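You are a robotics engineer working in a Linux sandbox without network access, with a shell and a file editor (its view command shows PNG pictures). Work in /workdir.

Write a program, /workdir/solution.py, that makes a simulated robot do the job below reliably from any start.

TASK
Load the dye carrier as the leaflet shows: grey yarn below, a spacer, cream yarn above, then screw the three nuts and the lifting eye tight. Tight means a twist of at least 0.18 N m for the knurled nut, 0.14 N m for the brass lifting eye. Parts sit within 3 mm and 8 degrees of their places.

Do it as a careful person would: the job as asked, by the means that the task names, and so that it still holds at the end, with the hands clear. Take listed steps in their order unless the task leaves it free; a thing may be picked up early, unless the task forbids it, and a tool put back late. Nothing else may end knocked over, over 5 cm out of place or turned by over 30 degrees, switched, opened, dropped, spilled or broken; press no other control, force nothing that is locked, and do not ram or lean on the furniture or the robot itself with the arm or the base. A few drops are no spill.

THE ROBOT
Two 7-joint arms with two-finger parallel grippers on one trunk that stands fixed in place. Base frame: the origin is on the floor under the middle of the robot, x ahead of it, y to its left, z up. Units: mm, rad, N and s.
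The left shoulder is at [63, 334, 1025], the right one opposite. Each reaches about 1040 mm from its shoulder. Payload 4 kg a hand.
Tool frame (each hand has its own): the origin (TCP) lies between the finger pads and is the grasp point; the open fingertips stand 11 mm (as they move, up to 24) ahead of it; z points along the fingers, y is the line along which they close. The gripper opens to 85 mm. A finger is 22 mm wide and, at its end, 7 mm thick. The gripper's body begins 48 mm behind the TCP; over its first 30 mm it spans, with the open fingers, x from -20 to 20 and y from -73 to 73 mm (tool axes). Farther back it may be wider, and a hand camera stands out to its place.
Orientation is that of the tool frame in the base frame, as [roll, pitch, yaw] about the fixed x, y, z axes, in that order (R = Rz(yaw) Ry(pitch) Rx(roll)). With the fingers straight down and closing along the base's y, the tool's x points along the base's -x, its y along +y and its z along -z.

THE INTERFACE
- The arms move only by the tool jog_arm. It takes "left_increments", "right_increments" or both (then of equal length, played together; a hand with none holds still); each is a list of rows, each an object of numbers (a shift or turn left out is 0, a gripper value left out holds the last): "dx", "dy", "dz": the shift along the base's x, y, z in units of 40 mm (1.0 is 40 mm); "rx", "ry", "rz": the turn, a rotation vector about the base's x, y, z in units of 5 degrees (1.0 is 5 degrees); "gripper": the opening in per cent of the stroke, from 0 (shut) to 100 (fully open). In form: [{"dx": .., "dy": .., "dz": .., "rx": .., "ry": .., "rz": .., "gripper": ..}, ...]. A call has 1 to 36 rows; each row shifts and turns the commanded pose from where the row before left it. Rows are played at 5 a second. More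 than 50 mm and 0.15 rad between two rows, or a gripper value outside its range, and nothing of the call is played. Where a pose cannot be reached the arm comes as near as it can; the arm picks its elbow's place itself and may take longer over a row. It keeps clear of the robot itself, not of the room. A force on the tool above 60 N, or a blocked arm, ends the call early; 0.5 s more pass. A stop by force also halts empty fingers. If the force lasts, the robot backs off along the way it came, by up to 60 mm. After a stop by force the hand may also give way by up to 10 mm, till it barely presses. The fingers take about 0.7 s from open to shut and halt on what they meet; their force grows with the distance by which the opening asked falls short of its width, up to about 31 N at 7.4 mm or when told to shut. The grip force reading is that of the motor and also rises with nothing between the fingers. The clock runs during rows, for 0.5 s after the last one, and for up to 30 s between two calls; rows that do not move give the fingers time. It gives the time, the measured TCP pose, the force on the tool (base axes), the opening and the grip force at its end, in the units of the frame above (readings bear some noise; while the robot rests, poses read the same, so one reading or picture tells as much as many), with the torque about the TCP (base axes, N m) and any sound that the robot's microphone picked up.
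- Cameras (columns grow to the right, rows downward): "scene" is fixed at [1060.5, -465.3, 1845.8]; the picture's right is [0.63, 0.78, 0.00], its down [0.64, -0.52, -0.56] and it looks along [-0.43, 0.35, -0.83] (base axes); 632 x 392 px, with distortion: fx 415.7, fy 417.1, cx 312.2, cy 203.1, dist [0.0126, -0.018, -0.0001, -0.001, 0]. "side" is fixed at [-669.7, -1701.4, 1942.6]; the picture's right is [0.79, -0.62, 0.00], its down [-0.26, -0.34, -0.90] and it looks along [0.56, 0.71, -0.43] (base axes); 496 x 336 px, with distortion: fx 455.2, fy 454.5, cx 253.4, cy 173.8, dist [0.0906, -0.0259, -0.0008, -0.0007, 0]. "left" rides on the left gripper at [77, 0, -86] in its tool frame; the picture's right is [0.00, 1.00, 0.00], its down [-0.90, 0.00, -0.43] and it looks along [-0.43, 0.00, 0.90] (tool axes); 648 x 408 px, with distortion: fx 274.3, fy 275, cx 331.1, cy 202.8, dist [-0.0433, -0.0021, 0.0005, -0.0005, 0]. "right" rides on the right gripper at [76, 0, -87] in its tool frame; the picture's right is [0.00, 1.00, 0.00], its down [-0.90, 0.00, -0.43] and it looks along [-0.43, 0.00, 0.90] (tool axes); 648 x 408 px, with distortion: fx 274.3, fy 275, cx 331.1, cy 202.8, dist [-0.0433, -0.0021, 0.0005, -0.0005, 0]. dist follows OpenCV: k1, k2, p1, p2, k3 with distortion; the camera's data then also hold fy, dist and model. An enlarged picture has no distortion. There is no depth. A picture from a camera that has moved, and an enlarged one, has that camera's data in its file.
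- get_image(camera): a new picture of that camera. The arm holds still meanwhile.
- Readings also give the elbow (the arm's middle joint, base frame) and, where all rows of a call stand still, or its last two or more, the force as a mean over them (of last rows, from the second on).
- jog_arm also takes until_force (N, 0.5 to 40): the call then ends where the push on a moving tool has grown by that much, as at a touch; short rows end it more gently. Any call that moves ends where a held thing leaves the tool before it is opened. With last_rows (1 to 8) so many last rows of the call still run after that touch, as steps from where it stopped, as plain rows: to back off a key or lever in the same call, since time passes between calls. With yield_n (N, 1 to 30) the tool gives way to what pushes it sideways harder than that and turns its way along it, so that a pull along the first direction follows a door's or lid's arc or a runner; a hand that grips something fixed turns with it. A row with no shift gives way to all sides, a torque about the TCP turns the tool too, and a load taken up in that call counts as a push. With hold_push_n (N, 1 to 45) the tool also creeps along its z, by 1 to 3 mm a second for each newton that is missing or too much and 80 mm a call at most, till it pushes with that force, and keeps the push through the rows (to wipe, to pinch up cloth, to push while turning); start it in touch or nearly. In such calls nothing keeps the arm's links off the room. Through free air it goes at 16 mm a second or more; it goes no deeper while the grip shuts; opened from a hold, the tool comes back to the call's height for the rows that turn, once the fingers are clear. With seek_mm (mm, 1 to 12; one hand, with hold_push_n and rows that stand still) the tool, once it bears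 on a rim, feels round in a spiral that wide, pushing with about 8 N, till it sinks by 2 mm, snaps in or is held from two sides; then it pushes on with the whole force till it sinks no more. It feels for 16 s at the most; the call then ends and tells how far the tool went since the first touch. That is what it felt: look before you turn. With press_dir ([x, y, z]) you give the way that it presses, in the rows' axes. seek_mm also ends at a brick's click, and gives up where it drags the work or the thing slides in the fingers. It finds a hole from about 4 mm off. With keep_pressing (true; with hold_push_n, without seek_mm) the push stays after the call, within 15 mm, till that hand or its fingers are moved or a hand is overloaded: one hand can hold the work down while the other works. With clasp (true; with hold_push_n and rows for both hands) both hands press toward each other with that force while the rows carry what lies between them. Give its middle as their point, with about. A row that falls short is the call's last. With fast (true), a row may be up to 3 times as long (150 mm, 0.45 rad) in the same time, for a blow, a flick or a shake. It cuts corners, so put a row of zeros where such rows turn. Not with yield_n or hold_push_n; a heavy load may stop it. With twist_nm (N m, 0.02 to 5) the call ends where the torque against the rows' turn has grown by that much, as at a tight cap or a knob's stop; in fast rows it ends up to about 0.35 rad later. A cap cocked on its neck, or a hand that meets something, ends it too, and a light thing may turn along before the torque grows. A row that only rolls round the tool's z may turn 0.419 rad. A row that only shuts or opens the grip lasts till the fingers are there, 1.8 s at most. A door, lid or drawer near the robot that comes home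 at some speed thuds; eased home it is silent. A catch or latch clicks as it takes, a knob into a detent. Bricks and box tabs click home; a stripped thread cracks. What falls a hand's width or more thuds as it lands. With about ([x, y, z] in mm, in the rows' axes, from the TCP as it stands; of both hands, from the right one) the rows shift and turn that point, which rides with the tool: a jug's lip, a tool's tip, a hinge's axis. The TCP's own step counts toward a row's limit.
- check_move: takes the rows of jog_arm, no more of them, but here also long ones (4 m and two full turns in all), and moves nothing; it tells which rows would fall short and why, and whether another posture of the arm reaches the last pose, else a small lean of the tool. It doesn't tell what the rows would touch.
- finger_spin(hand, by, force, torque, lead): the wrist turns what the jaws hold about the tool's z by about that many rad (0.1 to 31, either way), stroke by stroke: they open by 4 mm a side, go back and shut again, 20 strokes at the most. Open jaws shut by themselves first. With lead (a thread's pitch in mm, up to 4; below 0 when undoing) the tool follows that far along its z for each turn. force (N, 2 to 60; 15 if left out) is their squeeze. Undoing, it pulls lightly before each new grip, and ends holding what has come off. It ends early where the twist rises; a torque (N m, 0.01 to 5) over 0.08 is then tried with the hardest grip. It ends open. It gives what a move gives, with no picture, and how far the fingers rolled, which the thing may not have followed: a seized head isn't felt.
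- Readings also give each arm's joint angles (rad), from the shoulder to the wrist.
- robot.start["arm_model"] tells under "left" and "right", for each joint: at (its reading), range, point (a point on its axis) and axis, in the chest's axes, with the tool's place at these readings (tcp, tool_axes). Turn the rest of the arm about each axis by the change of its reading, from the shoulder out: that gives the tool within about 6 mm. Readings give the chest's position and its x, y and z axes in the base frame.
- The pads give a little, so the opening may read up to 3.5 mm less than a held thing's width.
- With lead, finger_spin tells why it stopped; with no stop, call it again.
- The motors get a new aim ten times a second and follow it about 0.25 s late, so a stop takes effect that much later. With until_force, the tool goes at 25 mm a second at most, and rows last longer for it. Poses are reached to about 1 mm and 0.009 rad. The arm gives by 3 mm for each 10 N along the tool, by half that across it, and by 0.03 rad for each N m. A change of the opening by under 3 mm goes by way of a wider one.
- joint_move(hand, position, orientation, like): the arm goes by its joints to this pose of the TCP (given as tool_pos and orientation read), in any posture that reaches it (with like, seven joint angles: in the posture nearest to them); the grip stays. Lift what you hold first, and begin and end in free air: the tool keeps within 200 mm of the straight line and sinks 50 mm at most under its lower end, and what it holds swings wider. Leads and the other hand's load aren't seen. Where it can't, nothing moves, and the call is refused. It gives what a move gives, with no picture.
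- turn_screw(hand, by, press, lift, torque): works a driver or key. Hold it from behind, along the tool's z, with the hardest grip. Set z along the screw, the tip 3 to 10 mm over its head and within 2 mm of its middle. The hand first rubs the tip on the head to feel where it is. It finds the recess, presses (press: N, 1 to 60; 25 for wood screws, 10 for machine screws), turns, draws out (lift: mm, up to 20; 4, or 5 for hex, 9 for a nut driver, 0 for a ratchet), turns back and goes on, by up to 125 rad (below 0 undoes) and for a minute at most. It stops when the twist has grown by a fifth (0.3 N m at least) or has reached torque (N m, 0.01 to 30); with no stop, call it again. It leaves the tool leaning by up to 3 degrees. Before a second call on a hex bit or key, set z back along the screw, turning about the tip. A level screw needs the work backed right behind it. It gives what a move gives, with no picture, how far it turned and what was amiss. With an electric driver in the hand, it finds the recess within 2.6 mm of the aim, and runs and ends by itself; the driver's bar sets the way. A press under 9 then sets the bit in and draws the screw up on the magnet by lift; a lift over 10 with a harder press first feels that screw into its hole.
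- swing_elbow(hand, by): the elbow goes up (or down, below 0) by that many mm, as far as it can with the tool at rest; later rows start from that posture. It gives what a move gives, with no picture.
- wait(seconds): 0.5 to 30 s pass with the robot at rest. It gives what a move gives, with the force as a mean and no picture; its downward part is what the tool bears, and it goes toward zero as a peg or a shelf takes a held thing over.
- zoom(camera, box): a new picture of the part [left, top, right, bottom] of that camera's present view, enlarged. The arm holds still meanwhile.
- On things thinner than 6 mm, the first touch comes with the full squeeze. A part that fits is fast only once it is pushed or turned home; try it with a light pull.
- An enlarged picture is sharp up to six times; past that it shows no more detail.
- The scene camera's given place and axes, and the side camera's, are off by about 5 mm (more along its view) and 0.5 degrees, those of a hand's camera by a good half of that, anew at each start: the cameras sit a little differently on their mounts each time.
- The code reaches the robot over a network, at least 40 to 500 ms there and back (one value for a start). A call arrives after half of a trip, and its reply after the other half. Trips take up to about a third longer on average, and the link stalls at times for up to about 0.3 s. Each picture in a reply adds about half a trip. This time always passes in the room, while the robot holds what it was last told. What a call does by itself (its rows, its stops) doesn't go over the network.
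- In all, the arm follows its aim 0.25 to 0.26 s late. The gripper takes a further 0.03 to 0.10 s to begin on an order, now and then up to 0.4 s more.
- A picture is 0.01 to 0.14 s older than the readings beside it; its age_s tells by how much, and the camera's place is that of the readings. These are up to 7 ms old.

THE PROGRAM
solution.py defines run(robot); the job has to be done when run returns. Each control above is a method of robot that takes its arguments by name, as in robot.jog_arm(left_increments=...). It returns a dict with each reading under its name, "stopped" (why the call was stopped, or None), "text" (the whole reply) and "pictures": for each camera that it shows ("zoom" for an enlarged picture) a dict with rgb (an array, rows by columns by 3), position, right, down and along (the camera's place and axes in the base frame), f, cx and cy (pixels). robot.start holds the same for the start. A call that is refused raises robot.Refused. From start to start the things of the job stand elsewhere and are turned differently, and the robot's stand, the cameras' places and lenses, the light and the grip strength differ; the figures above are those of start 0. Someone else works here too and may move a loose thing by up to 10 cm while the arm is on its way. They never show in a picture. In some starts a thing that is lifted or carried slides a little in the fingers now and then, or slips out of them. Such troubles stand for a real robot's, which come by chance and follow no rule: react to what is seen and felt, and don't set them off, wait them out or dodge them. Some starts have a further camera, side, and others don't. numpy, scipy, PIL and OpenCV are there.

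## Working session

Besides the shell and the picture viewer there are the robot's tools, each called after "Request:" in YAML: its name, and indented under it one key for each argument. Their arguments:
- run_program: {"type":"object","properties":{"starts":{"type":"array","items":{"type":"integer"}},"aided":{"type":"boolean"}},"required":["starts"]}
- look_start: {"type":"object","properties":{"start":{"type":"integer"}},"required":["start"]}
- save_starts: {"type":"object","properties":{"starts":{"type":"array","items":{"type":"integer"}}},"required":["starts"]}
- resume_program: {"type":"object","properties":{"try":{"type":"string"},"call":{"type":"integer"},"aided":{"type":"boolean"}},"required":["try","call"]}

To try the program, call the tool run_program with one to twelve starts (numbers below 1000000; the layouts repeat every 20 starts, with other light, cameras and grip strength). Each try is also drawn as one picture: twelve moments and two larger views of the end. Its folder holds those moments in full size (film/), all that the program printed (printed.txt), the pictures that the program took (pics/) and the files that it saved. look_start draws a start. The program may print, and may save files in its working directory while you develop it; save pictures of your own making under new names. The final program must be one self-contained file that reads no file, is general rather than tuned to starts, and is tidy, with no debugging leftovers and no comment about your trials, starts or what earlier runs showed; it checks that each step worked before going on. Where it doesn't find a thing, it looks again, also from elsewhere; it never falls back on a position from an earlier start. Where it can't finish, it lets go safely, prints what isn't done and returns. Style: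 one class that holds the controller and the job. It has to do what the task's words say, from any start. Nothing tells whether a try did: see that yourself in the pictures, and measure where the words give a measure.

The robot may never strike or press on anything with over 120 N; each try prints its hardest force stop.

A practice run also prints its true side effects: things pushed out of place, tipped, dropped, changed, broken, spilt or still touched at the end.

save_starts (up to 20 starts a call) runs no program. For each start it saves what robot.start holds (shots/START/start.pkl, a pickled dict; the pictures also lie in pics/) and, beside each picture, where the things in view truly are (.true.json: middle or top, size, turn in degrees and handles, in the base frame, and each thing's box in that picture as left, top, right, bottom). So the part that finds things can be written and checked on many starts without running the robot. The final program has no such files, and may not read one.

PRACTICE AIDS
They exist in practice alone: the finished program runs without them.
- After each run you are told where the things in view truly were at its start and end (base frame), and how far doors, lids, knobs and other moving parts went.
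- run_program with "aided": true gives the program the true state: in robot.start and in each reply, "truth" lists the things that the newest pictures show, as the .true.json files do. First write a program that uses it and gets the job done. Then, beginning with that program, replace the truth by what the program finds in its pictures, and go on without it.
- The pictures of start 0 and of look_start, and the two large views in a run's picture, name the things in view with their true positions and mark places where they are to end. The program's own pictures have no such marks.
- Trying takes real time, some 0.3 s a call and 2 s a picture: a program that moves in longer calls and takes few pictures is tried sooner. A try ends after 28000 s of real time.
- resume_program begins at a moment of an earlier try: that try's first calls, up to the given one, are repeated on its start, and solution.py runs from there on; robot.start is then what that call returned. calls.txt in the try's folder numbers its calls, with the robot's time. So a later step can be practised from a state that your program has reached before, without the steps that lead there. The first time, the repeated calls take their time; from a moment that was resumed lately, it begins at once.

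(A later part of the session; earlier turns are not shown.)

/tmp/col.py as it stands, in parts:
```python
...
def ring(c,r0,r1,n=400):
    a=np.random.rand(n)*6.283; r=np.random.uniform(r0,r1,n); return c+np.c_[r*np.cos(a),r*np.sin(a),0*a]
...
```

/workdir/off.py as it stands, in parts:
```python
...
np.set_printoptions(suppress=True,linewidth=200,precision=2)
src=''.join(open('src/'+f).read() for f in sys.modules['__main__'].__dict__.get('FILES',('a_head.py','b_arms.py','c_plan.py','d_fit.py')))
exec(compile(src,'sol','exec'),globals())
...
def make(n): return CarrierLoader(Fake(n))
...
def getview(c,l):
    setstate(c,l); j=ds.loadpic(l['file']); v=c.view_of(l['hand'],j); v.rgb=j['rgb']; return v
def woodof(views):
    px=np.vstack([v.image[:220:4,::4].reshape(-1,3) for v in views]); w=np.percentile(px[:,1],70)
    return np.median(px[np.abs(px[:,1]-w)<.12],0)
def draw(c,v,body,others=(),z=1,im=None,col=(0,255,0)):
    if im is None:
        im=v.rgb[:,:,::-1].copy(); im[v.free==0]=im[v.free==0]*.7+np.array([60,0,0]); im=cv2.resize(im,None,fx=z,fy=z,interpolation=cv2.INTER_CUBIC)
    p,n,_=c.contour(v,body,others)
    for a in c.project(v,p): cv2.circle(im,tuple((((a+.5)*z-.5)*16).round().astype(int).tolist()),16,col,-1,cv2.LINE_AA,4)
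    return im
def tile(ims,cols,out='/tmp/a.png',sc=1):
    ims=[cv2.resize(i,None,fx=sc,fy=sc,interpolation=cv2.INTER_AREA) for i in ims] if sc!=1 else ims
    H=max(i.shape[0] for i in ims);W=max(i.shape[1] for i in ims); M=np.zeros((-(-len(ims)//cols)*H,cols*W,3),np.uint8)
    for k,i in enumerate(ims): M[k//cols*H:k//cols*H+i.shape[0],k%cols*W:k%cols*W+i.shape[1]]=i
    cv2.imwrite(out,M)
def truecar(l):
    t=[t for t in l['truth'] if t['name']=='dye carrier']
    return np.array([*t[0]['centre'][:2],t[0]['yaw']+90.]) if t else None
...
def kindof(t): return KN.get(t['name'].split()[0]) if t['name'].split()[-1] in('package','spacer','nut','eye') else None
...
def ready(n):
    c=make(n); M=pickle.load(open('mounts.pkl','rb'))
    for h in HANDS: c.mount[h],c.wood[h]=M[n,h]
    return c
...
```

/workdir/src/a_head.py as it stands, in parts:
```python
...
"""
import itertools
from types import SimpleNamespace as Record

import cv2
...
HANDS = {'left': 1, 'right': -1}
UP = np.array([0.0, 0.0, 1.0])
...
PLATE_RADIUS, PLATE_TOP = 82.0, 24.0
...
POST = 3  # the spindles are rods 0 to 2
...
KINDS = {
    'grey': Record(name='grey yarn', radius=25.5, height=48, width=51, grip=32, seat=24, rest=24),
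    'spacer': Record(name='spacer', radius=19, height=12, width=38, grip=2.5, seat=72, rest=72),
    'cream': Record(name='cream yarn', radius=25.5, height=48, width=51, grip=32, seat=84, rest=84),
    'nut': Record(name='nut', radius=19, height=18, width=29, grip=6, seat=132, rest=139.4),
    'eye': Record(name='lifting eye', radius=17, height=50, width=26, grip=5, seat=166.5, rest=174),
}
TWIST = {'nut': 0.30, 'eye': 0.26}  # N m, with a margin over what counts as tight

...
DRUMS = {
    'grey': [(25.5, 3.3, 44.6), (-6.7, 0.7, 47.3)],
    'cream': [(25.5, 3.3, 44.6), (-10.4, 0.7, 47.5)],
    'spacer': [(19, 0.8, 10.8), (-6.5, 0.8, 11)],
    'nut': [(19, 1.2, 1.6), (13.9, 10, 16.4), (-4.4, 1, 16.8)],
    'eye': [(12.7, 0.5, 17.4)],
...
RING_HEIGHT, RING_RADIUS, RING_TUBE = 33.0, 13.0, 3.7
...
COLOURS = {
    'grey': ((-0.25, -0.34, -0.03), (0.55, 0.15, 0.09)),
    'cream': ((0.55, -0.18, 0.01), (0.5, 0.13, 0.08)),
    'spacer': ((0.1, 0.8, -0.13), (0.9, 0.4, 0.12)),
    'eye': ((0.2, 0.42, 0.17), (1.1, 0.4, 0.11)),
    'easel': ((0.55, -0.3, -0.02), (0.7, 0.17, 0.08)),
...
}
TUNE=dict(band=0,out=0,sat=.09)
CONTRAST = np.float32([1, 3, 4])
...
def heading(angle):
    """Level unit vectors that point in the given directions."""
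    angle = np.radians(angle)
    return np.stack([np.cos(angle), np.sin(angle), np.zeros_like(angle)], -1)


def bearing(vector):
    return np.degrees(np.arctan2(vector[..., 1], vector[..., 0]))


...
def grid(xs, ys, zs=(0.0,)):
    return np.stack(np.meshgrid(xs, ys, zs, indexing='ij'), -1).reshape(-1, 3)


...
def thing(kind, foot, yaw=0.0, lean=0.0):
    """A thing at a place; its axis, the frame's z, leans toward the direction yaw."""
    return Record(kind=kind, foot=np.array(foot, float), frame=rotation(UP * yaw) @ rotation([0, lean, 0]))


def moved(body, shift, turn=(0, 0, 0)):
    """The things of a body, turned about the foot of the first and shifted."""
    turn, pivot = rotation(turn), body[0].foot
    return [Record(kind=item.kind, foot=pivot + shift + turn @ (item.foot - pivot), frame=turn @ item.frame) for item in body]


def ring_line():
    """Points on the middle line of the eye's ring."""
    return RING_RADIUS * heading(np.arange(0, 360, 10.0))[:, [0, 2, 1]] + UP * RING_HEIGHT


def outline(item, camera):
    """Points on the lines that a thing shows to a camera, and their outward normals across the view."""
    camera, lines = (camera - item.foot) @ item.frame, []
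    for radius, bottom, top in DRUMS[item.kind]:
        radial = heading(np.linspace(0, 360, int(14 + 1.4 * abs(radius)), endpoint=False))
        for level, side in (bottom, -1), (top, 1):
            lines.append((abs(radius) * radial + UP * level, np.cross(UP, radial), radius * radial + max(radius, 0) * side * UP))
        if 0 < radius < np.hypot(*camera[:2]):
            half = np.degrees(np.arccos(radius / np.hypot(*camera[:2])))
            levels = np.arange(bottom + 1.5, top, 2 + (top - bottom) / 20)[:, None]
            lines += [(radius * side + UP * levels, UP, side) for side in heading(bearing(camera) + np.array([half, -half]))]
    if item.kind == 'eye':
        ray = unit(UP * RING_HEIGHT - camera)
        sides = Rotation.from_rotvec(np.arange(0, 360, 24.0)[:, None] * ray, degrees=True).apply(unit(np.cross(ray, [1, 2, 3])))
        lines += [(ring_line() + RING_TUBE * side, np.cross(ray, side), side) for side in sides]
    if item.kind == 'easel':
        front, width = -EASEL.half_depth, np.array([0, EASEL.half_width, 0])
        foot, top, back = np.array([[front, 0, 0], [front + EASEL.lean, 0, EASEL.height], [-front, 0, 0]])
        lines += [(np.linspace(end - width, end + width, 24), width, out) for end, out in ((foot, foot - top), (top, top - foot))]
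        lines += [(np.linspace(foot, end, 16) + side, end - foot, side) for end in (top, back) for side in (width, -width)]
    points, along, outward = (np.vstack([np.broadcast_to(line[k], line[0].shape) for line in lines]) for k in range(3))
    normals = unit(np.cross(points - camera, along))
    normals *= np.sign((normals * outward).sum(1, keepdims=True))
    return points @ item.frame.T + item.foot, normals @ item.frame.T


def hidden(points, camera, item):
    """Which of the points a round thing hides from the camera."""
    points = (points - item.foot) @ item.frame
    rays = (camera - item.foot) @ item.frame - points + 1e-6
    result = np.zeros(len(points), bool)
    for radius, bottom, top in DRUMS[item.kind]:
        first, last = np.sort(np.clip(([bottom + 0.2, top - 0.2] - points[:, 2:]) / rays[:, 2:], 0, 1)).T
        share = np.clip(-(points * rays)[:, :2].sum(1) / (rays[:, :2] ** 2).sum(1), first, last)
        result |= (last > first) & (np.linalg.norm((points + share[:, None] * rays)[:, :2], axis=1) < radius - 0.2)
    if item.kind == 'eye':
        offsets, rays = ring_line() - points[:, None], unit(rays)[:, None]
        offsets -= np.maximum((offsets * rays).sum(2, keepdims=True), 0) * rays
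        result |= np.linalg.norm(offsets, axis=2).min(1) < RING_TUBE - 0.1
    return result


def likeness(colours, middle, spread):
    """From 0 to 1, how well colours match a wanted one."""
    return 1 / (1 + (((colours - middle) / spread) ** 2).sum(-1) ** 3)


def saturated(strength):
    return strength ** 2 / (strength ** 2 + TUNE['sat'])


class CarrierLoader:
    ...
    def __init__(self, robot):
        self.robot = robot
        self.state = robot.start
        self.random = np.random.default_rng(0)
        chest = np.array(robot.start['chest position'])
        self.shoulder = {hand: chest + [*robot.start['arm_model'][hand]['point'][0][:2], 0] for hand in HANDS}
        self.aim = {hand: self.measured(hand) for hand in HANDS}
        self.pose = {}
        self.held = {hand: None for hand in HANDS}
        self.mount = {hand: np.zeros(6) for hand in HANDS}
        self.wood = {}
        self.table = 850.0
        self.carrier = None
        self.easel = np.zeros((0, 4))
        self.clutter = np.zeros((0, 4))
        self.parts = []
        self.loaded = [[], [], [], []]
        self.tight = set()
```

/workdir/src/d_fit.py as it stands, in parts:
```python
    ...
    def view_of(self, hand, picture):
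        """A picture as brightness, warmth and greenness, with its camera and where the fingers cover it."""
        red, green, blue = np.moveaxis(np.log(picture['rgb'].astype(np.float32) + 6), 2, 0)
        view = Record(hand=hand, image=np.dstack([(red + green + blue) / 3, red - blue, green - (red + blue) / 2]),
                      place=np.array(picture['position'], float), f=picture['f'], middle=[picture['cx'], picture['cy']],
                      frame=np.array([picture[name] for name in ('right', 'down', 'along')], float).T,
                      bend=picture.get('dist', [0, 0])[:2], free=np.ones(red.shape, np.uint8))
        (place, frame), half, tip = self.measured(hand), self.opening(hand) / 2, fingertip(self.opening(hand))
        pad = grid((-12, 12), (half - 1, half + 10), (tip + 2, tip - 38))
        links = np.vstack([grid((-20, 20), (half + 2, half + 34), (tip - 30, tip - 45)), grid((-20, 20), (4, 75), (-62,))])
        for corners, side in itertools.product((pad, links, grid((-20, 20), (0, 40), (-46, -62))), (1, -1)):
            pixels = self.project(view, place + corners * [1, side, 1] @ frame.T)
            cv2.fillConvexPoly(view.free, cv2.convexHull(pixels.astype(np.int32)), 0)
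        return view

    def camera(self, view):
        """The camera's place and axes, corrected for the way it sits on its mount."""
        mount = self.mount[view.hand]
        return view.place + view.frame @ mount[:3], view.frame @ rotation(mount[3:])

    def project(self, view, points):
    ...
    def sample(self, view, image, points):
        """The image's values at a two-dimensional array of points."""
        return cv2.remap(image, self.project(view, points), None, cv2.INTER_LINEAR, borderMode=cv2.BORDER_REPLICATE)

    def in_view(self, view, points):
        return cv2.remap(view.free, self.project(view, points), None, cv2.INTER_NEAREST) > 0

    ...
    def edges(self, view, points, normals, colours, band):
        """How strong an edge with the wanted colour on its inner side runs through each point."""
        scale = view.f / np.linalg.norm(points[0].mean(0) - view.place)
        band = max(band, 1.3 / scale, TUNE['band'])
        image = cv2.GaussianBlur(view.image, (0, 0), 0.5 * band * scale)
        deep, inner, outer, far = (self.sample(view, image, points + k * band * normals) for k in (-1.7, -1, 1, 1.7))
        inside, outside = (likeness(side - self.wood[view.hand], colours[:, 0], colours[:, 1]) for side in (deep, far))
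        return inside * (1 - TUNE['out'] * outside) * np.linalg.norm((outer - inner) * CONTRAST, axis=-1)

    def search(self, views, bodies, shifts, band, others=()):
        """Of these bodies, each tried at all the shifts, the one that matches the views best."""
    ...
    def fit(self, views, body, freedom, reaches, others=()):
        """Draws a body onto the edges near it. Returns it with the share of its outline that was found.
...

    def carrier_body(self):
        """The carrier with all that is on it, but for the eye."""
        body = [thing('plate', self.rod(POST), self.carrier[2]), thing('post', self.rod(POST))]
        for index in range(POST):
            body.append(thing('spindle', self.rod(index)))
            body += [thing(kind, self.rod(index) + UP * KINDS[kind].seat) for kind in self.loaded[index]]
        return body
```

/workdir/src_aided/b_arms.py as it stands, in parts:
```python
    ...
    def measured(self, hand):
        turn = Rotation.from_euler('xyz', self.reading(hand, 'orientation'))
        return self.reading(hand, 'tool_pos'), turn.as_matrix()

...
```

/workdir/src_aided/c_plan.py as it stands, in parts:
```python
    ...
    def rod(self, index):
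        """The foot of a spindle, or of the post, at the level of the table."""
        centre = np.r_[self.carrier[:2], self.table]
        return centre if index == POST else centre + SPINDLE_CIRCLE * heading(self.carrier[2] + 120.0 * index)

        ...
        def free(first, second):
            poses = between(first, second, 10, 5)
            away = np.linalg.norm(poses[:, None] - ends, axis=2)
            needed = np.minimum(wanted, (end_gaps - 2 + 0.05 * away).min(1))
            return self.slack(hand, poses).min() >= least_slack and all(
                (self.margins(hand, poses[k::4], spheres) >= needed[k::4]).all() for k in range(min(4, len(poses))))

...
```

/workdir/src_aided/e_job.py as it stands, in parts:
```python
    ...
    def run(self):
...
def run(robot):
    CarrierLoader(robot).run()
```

```bash
cd /workdir; python3 - <<'E'
s=open('src/a_head.py').read()
a=s.index("        share = np.clip(-(points * rays)"); b=s.index("    if item.kind == 'eye':\n        offsets")
s=s[:a]+'''        nearest = np.clip(-(points * rays)[:, :2].sum(1) / (rays[:, :2] ** 2).sum(1), first, last)
        off_axis = np.linalg.norm((points + np.array([nearest, first, last])[..., None] * rays)[..., :2], axis=2)
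        if radius > 0:
            result |= (last > first) & (off_axis[0] < radius - 0.2)
        elif radius > -8:
            result &= off_axis.max(0) > 0.1 - radius
'''+s[b:]
s=s.replace("'grey': ((-0.25, -0.34, -0.03), (0.55, 0.15, 0.09))","'grey': ((-0.18, -0.35, -0.03), (0.62, 0.15, 0.09))").replace("((0.55, -0.18, 0.01), (0.5, 0.13, 0.08))","((0.58, -0.21, 0.0), (0.55, 0.14, 0.08))").replace("((0.2, 0.42, 0.17), (1.1, 0.4, 0.11))","((0.15, 0.4, 0.16), (1.1, 0.36, 0.1))")
s=s.replace("TUNE=dict(band=0,out=0,sat=.09)","TUNE=dict(band=.8,out=0,sat=.09)")
open('src/a_head.py','w').write(s)
E
python3 t_hold2.py "
for spin in (2,4): print(ev(spin=spin))
print(ev(['grey'],show=2.5,spin=4,reaches=(5,4,3,2,1.5,1)))
"
```

```text
grey x -0.1/3.6 z -0.8/11.6 l 0.2/1.5/5.9 s 0.22 | spacer x 0.0/1.4 z -0.3/5.1 l 0.2/0.7/1.0 s 0.31 | cream x 0.0/1.1 z 0.2/2.3 l -0.1/1.3/1.8 s 0.26 | nut x 0.0/1.2 z 0.4/2.6 l 0.2/0.6/1.6 s 0.28 | eye x -0.2/1.0 z -1.5/4.5 l -0.8/1.2/1.5 s 0.31
grey x -0.1/3.6 z -0.8/11.6 l 0.3/2.1/5.9 s 0.22 | spacer x 0.0/1.4 z -0.3/5.2 l 0.6/1.3/2.9 s 0.30 | cream x 0.0/1.3 z 0.2/2.3 l -0.3/1.9/2.4 s 0.27 | nut x 0.0/1.1 z 0.5/2.3 l 0.3/1.8/4.4 s 0.33 | eye x -0.4/1.2 z -1.5/4.5 l -1.1/2.5/3.1 s 0.32
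2 grey [ 0.31  1.02 -2.85  0.39] 0 -10.0
5 grey [-0.97 -1.15  2.71  0.28] 0 15.0
7 grey [ 3.57 11.8  -5.89  0.24] 6 29.0
7 grey [ 1.97  5.69 -3.67  0.29] 7 29.0
grey x -0.1/3.6 z -0.8/11.8 l 0.2/2.1/5.9 s 0.22
```

View /tmp/a.png

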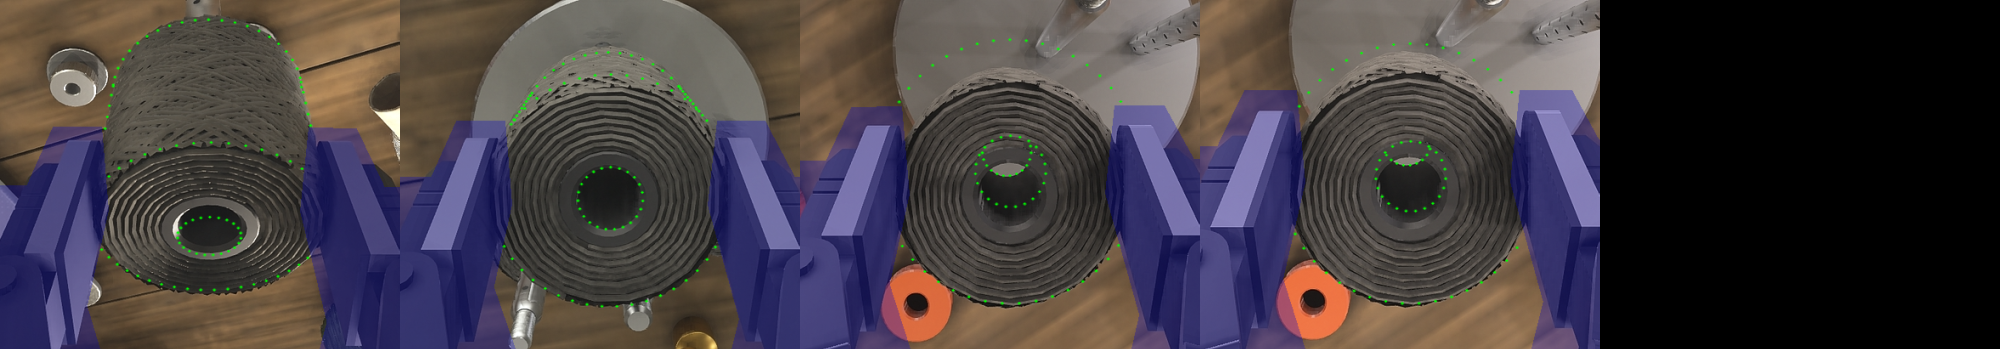

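```bash
cd /workdir; python3 t_hold2.py "
out=[]
for n,c,l,v,k,R,foot,H,t in D:
    yaw=l['pose'][3]; fw=heading(yaw); ax=heading(yaw+90); g=UP*(KINDS[k].grip+6); r=[]
    for pitches,side,lat in (((0,),[0],.15),((-7,0,7),np.arange(-4,5.),1)):
        b=c.search([v],[moved([thing(k,foot,yaw)],g-rotation(a*ax)@g,a*ax) for a in pitches],grid(side,[0],np.arange(-14,3.))@rotation(UP*yaw).T,1.2)
        b,s=c.fit([v],b,np.array([[0,0,2,0,0,0],[*fw*lat,0,0,0],[*ax*.5,0,0,0],[*np.cross(g,ax)*np.radians(2),*ax*2],[0,0,0,0,0,5*(k=='eye')]]),(3,2,1.5,1))
        mid=b[0].foot+b[0].frame[:,2]*H/2; lean=np.degrees(np.arcsin(b[0].frame[:,2]@fw))
        r+=[(mid-t['centre'])@fw,(mid-t['centre'])[2],lean,s]
    if r[7]>r[3]*1.18 or t['tilt']>2: print(n,k,np.array(r),round(r[7]/r[3],2),t['tilt'])
"
```

```text
0 spacer [ 0.72  1.7   0.28  0.53  0.08 -0.02  0.76  0.63] 1.18 1
0 cream [-0.41  0.12 -0.5   0.44  0.95  2.02  0.76  0.53] 1.21 0
1 grey [ 0.88 -0.81 -0.21  0.37 -0.05 -3.85 -0.27  0.45] 1.21 0
1 eye [-0.25 -2.34 -0.46  0.4  -4.6  -7.21 -0.2   0.5 ] 1.25 0
2 grey [-1.6  -2.61  1.73  0.26 -0.09 -2.93 -0.35  0.42] 1.61 0
2 grey [ 0.79 -0.39  0.27  0.35  0.59 -3.43 -5.33  0.45] 1.28 0
2 grey [-0.06  0.55 -1.3   0.34  1.8   1.96  1.    0.48] 1.41 0
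2 cream [ 0.88  0.3  -0.03  0.33  2.76  2.4   0.69  0.42] 1.26 0
2 nut [ 0.   -1.11  0.1   0.41  1.17  0.66  0.26  0.48] 1.18 0
3 cream [-0.04 -0.42  0.28  0.26  1.9   1.91  1.44  0.38] 1.46 0
5 grey [-0.57 -1.05  1.14  0.25 -5.25 -6.08  7.92  0.35] 1.39 0
5 cream [-0.1   0.36 -1.46  0.42  1.32  2.57  0.7   0.58] 1.37 0
5 cream [ 0.54  0.13 -0.83  0.44  1.2   1.62  0.22  0.54] 1.23 0
5 nut [0.49 0.34 0.04 0.5  1.62 2.04 0.08 0.61] 1.22 0
5 nut [ 0.31 -1.47 -0.95  0.37  1.3   1.44 -0.08  0.52] 1.38 0
7 grey [ 3.52 11.02  0.21  0.23 -1.09 -0.45 -1.99  0.3 ] 1.3 6
7 grey [ 1.58  4.14 -1.89  0.23 -3.55 -5.64 -0.55  0.37] 1.63 7
7 grey [ 2.32  3.96  0.85  0.29 -1.31 -5.78 -1.52  0.44] 1.53 2
7 grey [ 0.15 -0.62  0.33  0.28 -6.89 -8.42  9.1   0.34] 1.2 0
11 grey [-0.34 -1.13 -0.02  0.36 -1.63 -4.97 -0.79  0.42] 1.18 0
11 grey [ 0.32  1.43  0.21  0.22 -6.64 -6.49  8.9   0.32] 1.45 0
11 cream [ 0.38 -2.06 -0.4   0.35 -4.61 -7.39  6.88  0.48] 1.34 0
11 nut [-0.07 -0.7   0.06  0.42  0.97  1.55  0.31  0.53] 1.26 0
12 grey [-0.69  0.69  0.29  0.4  -1.7  -2.8  -0.41  0.56] 1.42 0
14 grey [-0.58  0.09  0.51  0.32 -1.84 -4.09 -0.31  0.54] 1.68 0
14 grey [-0.17 -1.35  0.78  0.38 -1.   -3.74  0.45  0.53] 1.38 0
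14 spacer [ 0.38  2.81  0.41  0.39 -0.96 -1.04  0.67  0.67] 1.71 0
16 grey [ 0.06 -2.24  0.29  0.33 -2.21 -1.94  6.87  0.43] 1.3 0
16 cream [ 0.58  0.09 -0.98  0.33  1.87  2.14 -0.31  0.4 ] 1.2 0
18 grey [ 0.15  0.06  1.14  0.23 -5.07 -7.    2.73  0.34] 1.48 0
18 cream [-0.5  -0.89 -1.35  0.31  0.61  0.71  0.07  0.39] 1.24 0
18 cream [ 1.07  0.48 -1.33  0.37 -6.51 -6.54 10.81  0.44] 1.19 0
18 nut [0.5  0.23 0.06 0.38 1.7  2.02 0.02 0.46] 1.2 0
19 grey [-0.5  -0.9  -0.08  0.32 -0.47 -2.79 -4.94  0.48] 1.52 0
19 grey [-0.94 -2.52  1.83  0.38 -3.73 -0.    9.17  0.51] 1.37 0
19 spacer [ 1.4   4.5   0.32  0.3  -2.25 -3.78  0.34  0.47] 1.56 0
19 eye [-0.36 -0.34 -0.8   0.31 -4.57 -7.19  0.77  0.47] 1.49 0
```

```bash
cd /workdir; python3 - <<'E'
s=open('src/a_head.py').read()
a=s.index("        nearest = np.clip(-(points * rays)"); b=s.index("    if item.kind == 'eye':\n        offsets")
s=s[:a]+'''        nearest = np.clip(-(points * rays)[:, :2].sum(1) / (rays[:, :2] ** 2).sum(1), first, last)
        result |= (last > first) & (np.linalg.norm((points + nearest[:, None] * rays)[:, :2], axis=1) < radius - 0.2)
'''+s[b:]
s=s.replace("[:, [0, 2, 1]] + UP * RING_HEIGHT","[:, ::-1] + UP * RING_HEIGHT").replace('''"""Points on the middle line of the eye's ring."""''','''"""Points on the middle line of the eye's ring, whose hole looks along x."""''')
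s=s.replace("TUNE=dict(band=.8,out=0,sat=.09)\n","").replace("TUNE['sat']","0.09")
s=s.replace('''def moved(body''','''def resting(kind, middle, yaw, lean):
    """A part that stands or lies on a level surface, with its middle over the given point of it."""
    cosine, sine, _ = heading(float(lean))
    height = max(0, *(radius * sine - level * cosine for radius, *levels in DRUMS[kind] for level in levels))
    return thing(kind, middle + UP * height - heading(float(yaw)) * sine * KINDS[kind].height / 2, yaw, lean)


def middle_of(part):
    return part.foot + part.frame[:, 2] * KINDS[part.kind].height / 2


def lean_of(part):
    return np.degrees(np.arccos(np.clip(part.frame[2, 2], -1, 1)))


def yaw_of(item):
    return bearing(item.frame[:, 1]) - 90


def moved(body''')
s=s.replace("TWIST = {'nut'","""FALLEN = {'grey': [90], 'spacer': [90], 'cream': [90], 'nut': [108, 180], 'eye': [106]}  # leans in which a part can lie
TWIST = {'nut'""")
s=s.replace("        self.clutter = np.zeros((0, 4))\n","        self.spots = []\n")
s=s.replace("        self.wood = {}\n","        self.lens = {hand: self.lens_of(hand) for hand in HANDS}\n        self.wood = {}\n")
open('src/a_head.py','w').write(s)
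s=open('src/d_fit.py').read()
s=s.replace("band = max(band, 1.3 / scale, TUNE['band'])","band = max(band, 1.3 / scale, 0.8)")
s=s.replace("""        deep, inner, outer, far = (self.sample(view, image, points + k * band * normals) for k in (-1.7, -1, 1, 1.7))
        inside, outside = (likeness(side - self.wood[view.hand], colours[:, 0], colours[:, 1]) for side in (deep, far))
        return inside * (1 - TUNE['out'] * outside) * np.linalg.norm((outer - inner) * CONTRAST, axis=-1)
""","""        deep, inner, outer = (self.sample(view, image, points + k * band * normals) for k in (-1.7, -1, 1))
        inside = likeness(deep - self.wood[view.hand], colours[:, 0], colours[:, 1])
        return inside * np.linalg.norm((outer - inner) * CONTRAST, axis=-1)
""")
s=s.replace('''    def camera(self, view):''','''    def lens_of(self, hand):
        """A hand's whole view, in its tool frame."""
        (place, frame), view = self.measured(hand), self.view_of(hand, self.state['pictures'][hand])
        view.place, view.frame = (view.place - place) @ frame, frame.T @ view.frame
        return view

    def look(self, hand, point=None, radius=0):
        """A new view from a hand's camera, enlarged round the point if one is given."""
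        if point is None:
            return self.view_of(hand, self.robot.get_image(camera=hand)['pictures'][hand])
        (place, frame), whole = self.measured(hand), copy(self.lens[hand])
        whole.place, whole.frame = place + frame @ whole.place, frame @ whole.frame
        corners = self.project(whole, point + radius * grid((-1, 1), (-1, 1)) @ whole.frame.T)
        size = np.array(whole.free.shape[::-1])
        low = np.clip(corners.min(0), 0, size - 40)
        box = [int(side) for side in (*low, *np.clip(corners.max(0), low + 40, size))]
        return self.view_of(hand, self.robot.zoom(camera=hand, box=box)['pictures']['zoom'])

    def camera(self, view):''')
a=s.index("    def carrier_body")
s=s[:a]
open('src/d_fit.py','w').write(s)
s=open('src/a_head.py').read()
s=s.replace("import itertools\n","import itertools\nfrom copy import copy\n")
open('src/a_head.py','w').write(s)
E
cat > src/d_see.py <<'E'
    # ---------------------------------------------------------------- finding things

    def carrier_body(self):
        """The carrier with all that is on its spindles."""
        body = [thing('plate', self.rod(POST), self.carrier[2]), thing('post', self.rod(POST))]
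        for index in range(POST):
            body.append(thing('spindle', self.rod(index)))
            body += [thing(kind, self.rod(index) + UP * KINDS[kind].seat) for kind in self.loaded[index]]
        return body

    def surface(self, point):
        """The point of the table, or of the carrier's plate, that lies under this one."""
        on_plate = np.linalg.norm(point[:2] - self.carrier[:2]) < PLATE_RADIUS
        return np.r_[point[:2], self.table + PLATE_TOP * on_plate]

    def blobs(self, views, kind, radius, height, count):
        """The places on the table that look most like a spot of this colour and size."""
        xs, ys = np.arange(250, 1000, 4.0), np.arange(-800, 700, 4.0)
        points = grid(xs, ys, [self.table + height]).reshape(len(xs), len(ys), 3)
        total, seen = 0, 0.3
        for view in views:
            inside = self.in_view(view, points)
            total += inside * likeness(self.sample(view, view.image, points) - self.wood[view.hand], *COLOURS[kind])
            seen += inside
        share = (total / seen).astype(np.float32)
        score = cv2.GaussianBlur(share, (0, 0), radius / 7) - cv2.GaussianBlur(share, (0, 0), radius / 3)
        peaks = np.argwhere((score == cv2.dilate(score, np.ones((9, 9)))) & (score > 0.06))
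        return [points[i, j] - UP * height for i, j in sorted(peaks, key=lambda peak: -score[tuple(peak)])[:count]]

    def locate(self, views, kind, point, leans, grain, reach=6):
        """The best match for a part near the point, in any of these leans: (part, share of its outline found)."""
        near = sorted(views, key=lambda view: np.linalg.norm(view.place - point))
        near = [view for view in near if self.in_view(view, point[None, None] + UP * 20).all()][:4] or near[:1]
        others = self.carrier_body() if self.distance_to_carrier(point) < 250 else ()
        steps, results = grain * np.arange(-reach, reach + 1.0), []
        for lean in leans:
            turns = lean % 180 or kind == 'eye'
            yaws = np.arange(0, 360 if lean % 90 else 180, 15.0) if turns else [0.0]
            bodies = [[resting(kind, self.surface(point), yaw, lean)] for yaw in yaws]
            body = self.search(near, bodies, grid(steps, steps), 0.8 * grain, others)
            body, share = self.fit(near, body, np.diag([5, 5, 0, 0, 0, 10 * bool(turns)]), grain * np.array([2, 1.3, 1, 1]), others)
            results.append((body[0], share))
        return max(results, key=lambda result: result[1])

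    def distance_to_carrier(self, point):
        return np.linalg.norm(point[:2] - self.carrier[:2])

    def find_carrier(self, views, places, yaws, others=()):
        """Looks for the carrier round these places. Takes it over and returns True if it is there."""
        known, steps, results = self.carrier, np.arange(-24, 25, 4.0), []
        for place in places:
            plate = self.search(views, [[thing('plate', place)]], grid(steps, steps), 4, others)[0]
            bodies = []
            for yaw in yaws:
                self.carrier = np.r_[plate.foot[:2], yaw]
                bodies.append(self.carrier_body())
            body = self.search(views, bodies, np.zeros((1, 3)), 3, others)
            results.append(self.fit(views, body, np.diag([5, 5, 0, 0, 0, 5]), (8, 5, 3), others))
        body, share = max(results, key=lambda result: result[1], default=(None, 0))
        self.debug=[r[1] for r in results]
        self.carrier = np.r_[body[0].foot[:2], yaw_of(body[0])] if share > 0.25 else known
        return share > 0.25

    def find_easel(self, views):
        """The leaflet's stand, as a thing, or None."""
        bodies = [[thing('easel', place, yaw)] for place in self.blobs(views, 'easel', 150, 60, 2) for yaw in range(-20, 21, 5)]
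        steps = np.arange(-120, 121, 12.0)
        if not bodies:
            return None
        body = self.search(views, bodies, grid(steps, steps), 10)
        body, share = self.fit(views, body, np.diag([20, 20, 0, 0, 0, 5]), (25, 16, 10, 6, 6))
        self.debug=share
        return body[0] if share > 0.2 else None
E
python3 - <<'E'
s=open('/workdir/off.py').read()
s=s.replace("'d_fit.py')","'d_fit.py','d_see.py')")
open('/workdir/off.py','w').write(s)
E
cat > t_surv.py <<'E'
from off import *
exec(sys.argv[1] if len(sys.argv)>1 else '')
ims=[]
for n in ds.STARTS:
    L=ds.run(n); c=make(n); V=[getview(c,l) for l in L[:8]]
    for h in HANDS: c.wood[h]=woodof([v for v in V if v.hand==h])
    T={t['name']+str(t['centre']):t for l in L[:8] for t in l['truth']}.values()
    tc=[truecar(l) for l in L[:8] if truecar(l) is not None][0]; t0=time.time()
    c.find_carrier(V,c.blobs(V,'plate',82,21,3),np.arange(-60,60,8.)); d=c.debug; t1=time.time()
    e=c.find_easel(V); te=[t for t in T if t['name']=='leaflet'][0]
    print(n,'carrier',c.carrier-tc,np.array(d),'easel',None if e is None else (e.foot[:2]-te['centre'][:2],round(yaw_of(e)-te['yaw']-90,1)),round(c.debug,2),'t %.1f %.1f'%(t1-t0,time.time()-t1))
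    if n==0: ims=[draw(c,v,[e or thing('easel',[*te['centre'][:2],850],te['yaw']+90)]) for v in V[:6]]
tile(ims,3)
E
python3 t_surv.py
```

```text
0 carrier [ 5.69  2.46 -0.23] [0.36 0.14 0.12] easel (array([4.56, 1.9 ]), np.float64(-0.2)) 0.5 t 4.8 3.5
1 carrier [ 0.26 -0.53 -0.67] [0.36 0.14 0.12] easel (array([-0.78, -0.04]), np.float64(-0.2)) 0.42 t 4.8 2.5
2 carrier [-0.17 -0.42  0.28] [0.4  0.12 0.15] easel (array([ 0.48, -0.54]), np.float64(-0.2)) 0.51 t 4.9 2.8
3 carrier [-0.38 -2.54  0.4 ] [0.49 0.11 0.12] easel (array([-2.2, -3.7]), np.float64(0.1)) 0.56 t 5.8 3.3
5 carrier [-0.02  1.7  -0.14] [0.43 0.1  0.14] easel (array([-2.23,  1.4 ]), np.float64(0.2)) 0.54 t 5.0 3.1
7 carrier [1.57 0.57 0.66] [0.39 0.14 0.16] easel (array([ 0.4 , -0.31]), np.float64(-0.3)) 0.47 t 4.4 2.9
11 carrier [-0.29  2.44  1.8 ] [0.32 0.11 0.1 ] easel (array([0.94, 4.93]), np.float64(0.1)) 0.39 t 5.5 2.7
12 carrier [-0.59  0.85 -0.33] [0.35 0.11 0.14] easel (array([-3.16, -0.77]), np.float64(0.4)) 0.45 t 4.6 3.1
14 carrier [1.13 0.43 0.49] [0.38 0.11 0.1 ] easel (array([-3.68,  0.04]), np.float64(0.2)) 0.53 t 4.7 2.4
16 carrier [1.07 0.49 0.33] [0.38 0.11 0.12] easel (array([-2.66,  0.14]), np.float64(-0.3)) 0.45 t 5.0 2.1
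18 carrier [ 1.19 -1.5  -0.57] [0.47 0.11 0.14] easel (array([-0.58, -0.8 ]), np.float64(0.0)) 0.57 t 5.9 2.1
19 carrier [-1.29  1.01  0.03] [0.45 0.15 0.19] easel (array([-1.76,  0.24]), np.float64(-0.1)) 0.49 t 4.6 2.5
```

View /tmp/a.png

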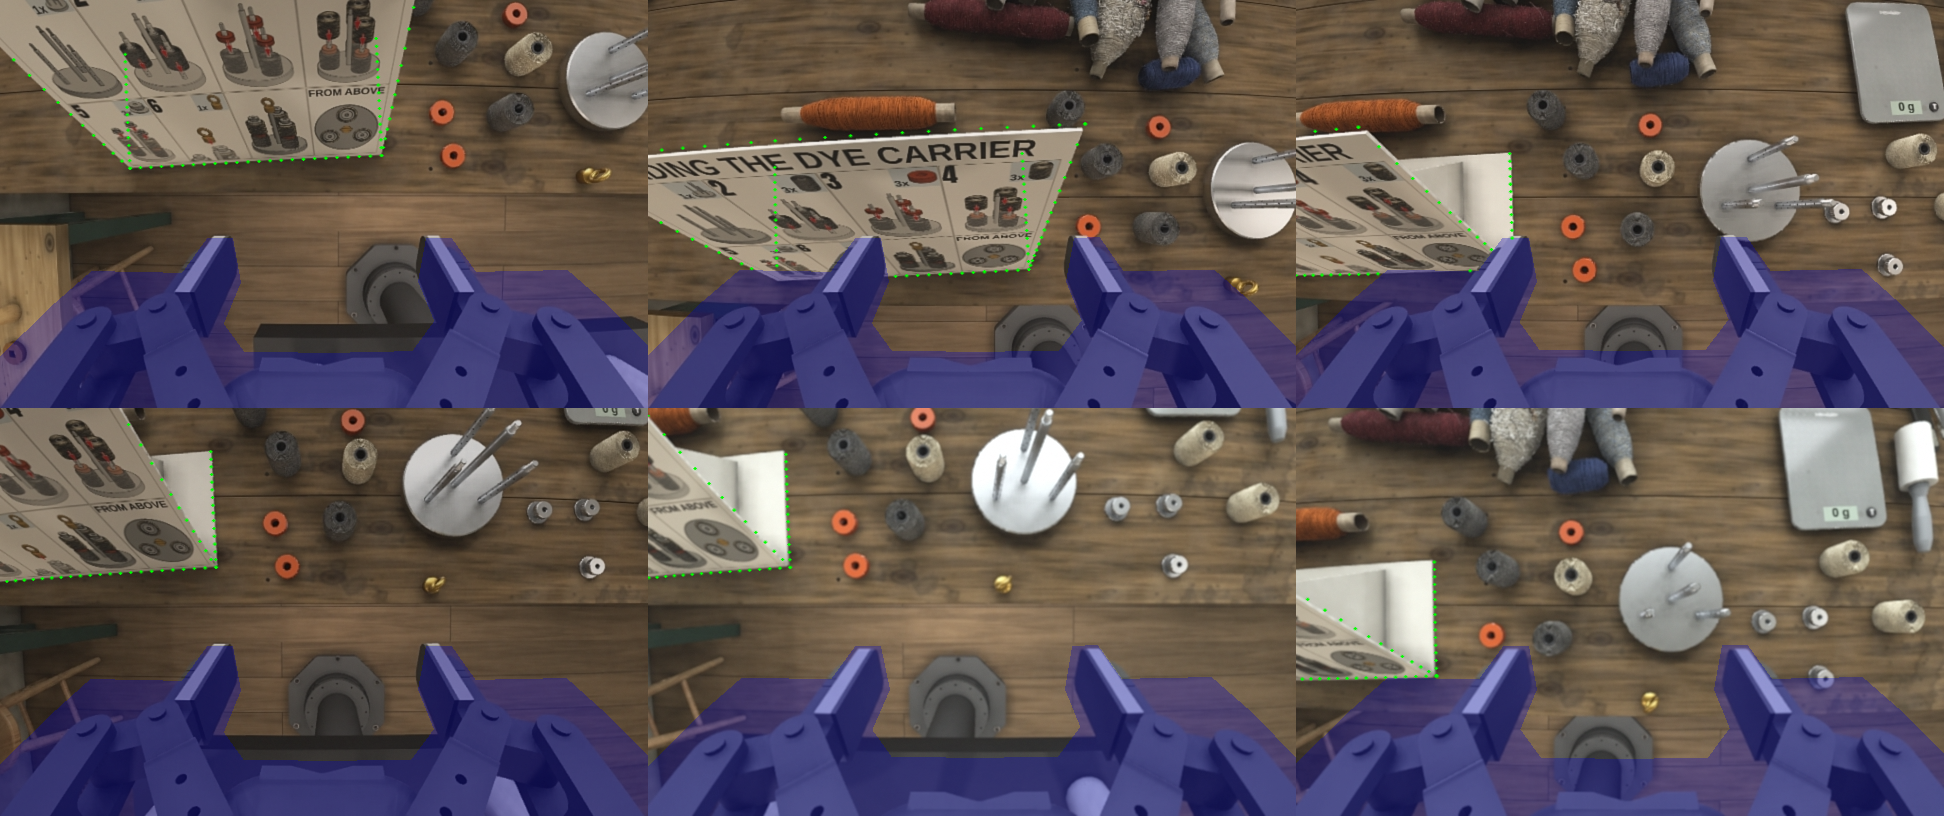

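```bash
cd /workdir; python3 - <<'E'
s=open('src/d_fit.py').read()
a=s.index("        pad = grid("); b=s.index("            pixels = self.project")
s=s[:a]+'''        pad = grid((-12, 12), (half - 1, half + 10), (tip + 2, tip - 38))
        outer = grid((-13, 13), (half + 2, half + 34), (tip - 40, tip - 60))
        inner = np.vstack([grid((-20, 20), (half + 2, half + 16), (tip - 28,)), grid((-20, 20), (4, 50), (-62,))])
        for corners, side in itertools.product((pad, outer, inner, grid((-20, 20), (0, 40), (-46, -62))), (1, -1)):
'''+s[b:]
open('src/d_fit.py','w').write(s)
E
cat > t_parts.py <<'E'
from off import *
exec(sys.argv[1] if len(sys.argv)>1 else '')
R={k:([],[]) for k in KINDS}; TT=[]
for n in ds.STARTS:
    L=ds.run(n); c=ready(n); V=[getview(c,l) for l in L[:8]]
    T=list({t['name']+str(t['centre']):t for l in L[:8] for t in l['truth']}.values())
    c.carrier=[truecar(l) for l in L[:8] if truecar(l) is not None][0]; t0=time.time()
    for k,size in KINDS.items():
        tr=np.array([t['centre'][:2] for t in T if kindof(t)==k]); hit=set()
        for rank,p in enumerate(c.blobs(V,k,size.radius,size.height*.6,12)):
            part,s=c.locate(V,k,p,[0],3,4); d=np.linalg.norm(tr-part.foot[:2],axis=1)
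            if d.min()<8: R[k][0].append((s,d.min(),rank,np.linalg.norm(p[:2]-part.foot[:2]))); hit.add(d.argmin())
            else:
                oth=[kindof(t) for t in T if kindof(t) and np.linalg.norm(t['centre'][:2]-part.foot[:2])<35]
                R[k][1].append((round(s,2),n,rank,oth,(part.foot[:2]-c.carrier[:2]).round().tolist()))
        if len(hit)<len(tr): print('MISS',n,k,tr,hit)
    TT.append(time.time()-t0)
for k,(a,b) in R.items():
    a=np.array(a); print(k,'true share',np.percentile(a[:,0],[0,10,50]),'err %.1f rank %d blob off %.0f'%tuple(a[:,1:].max(0)),'nfalse',len(b)); print('   ',str(sorted(b,reverse=True)[:6]).replace('np.float64',''))
print(np.mean(TT))
cv2.imwrite('/tmp/a.png',draw(c,V[0],c.carrier_body()))
E
python3 t_parts.py
```

```text
grey true share [0.35 0.52 0.56] err 2.9 rank 2 blob off 12 nfalse 108
    [((0.31), 11, 3, [], [356.0, 422.0]), ((0.27), 19, 10, [], [-106.0, 547.0]), ((0.27), 0, 3, [], [357.0, -462.0]), ((0.23), 7, 5, [], [301.0, -485.0]), ((0.23), 1, 3, [], [357.0, -452.0]), ((0.21), 19, 8, [], [305.0, -486.0])]
spacer true share [0.39 0.52 0.59] err 3.0 rank 3 blob off 4 nfalse 28
    [((0.24), 16, 3, [], [142.0, 576.0]), ((0.24), 11, 3, [], [143.0, 583.0]), ((0.23), 0, 2, [], [144.0, 593.0]), ((0.22), 19, 4, [], [143.0, 675.0]), ((0.22), 7, 4, [], [144.0, 706.0]), ((0.22), 7, 2, [], [141.0, 588.0])]
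cream true share [0.43 0.45 0.49] err 2.6 rank 2 blob off 15 nfalse 108
    [((0.26), 12, 11, [], [404.0, 479.0]), ((0.26), 2, 4, [], [404.0, 485.0]), ((0.22), 14, 9, [], [398.0, 604.0]), ((0.2), 14, 7, [], [-121.0, 414.0]), ((0.2), 11, 9, [], [321.0, 146.0]), ((0.2), 5, 9, [], [404.0, 497.0])]
nut true share [0.44 0.48 0.52] err 2.4 rank 3 blob off 4 nfalse 108
    [((0.4), 1, 3, [], [-58.0, -616.0]), ((0.39), 12, 2, [], [-61.0, -616.0]), ((0.39), 7, 1, [], [-60.0, -616.0]), ((0.39), 3, 3, [], [-61.0, -617.0]), ((0.39), 0, 4, [], [-60.0, -618.0]), ((0.38), 16, 3, [], [-60.0, -617.0])]
eye true share [0.36 0.37 0.41] err 2.8 rank 0 blob off 6 nfalse 17
    [((0.42), 11, 1, [], [-197.0, -752.0]), ((0.4), 7, 1, [], [-198.0, -712.0]), ((0.3), 19, 1, [], [-199.0, -734.0]), ((0.24), 3, 2, [], [424.0, -618.0]), ((0.17), 18, 1, [], [158.0, -629.0]), ((0.16), 7, 2, [], [169.0, -619.0])]
7.250959416230519
```

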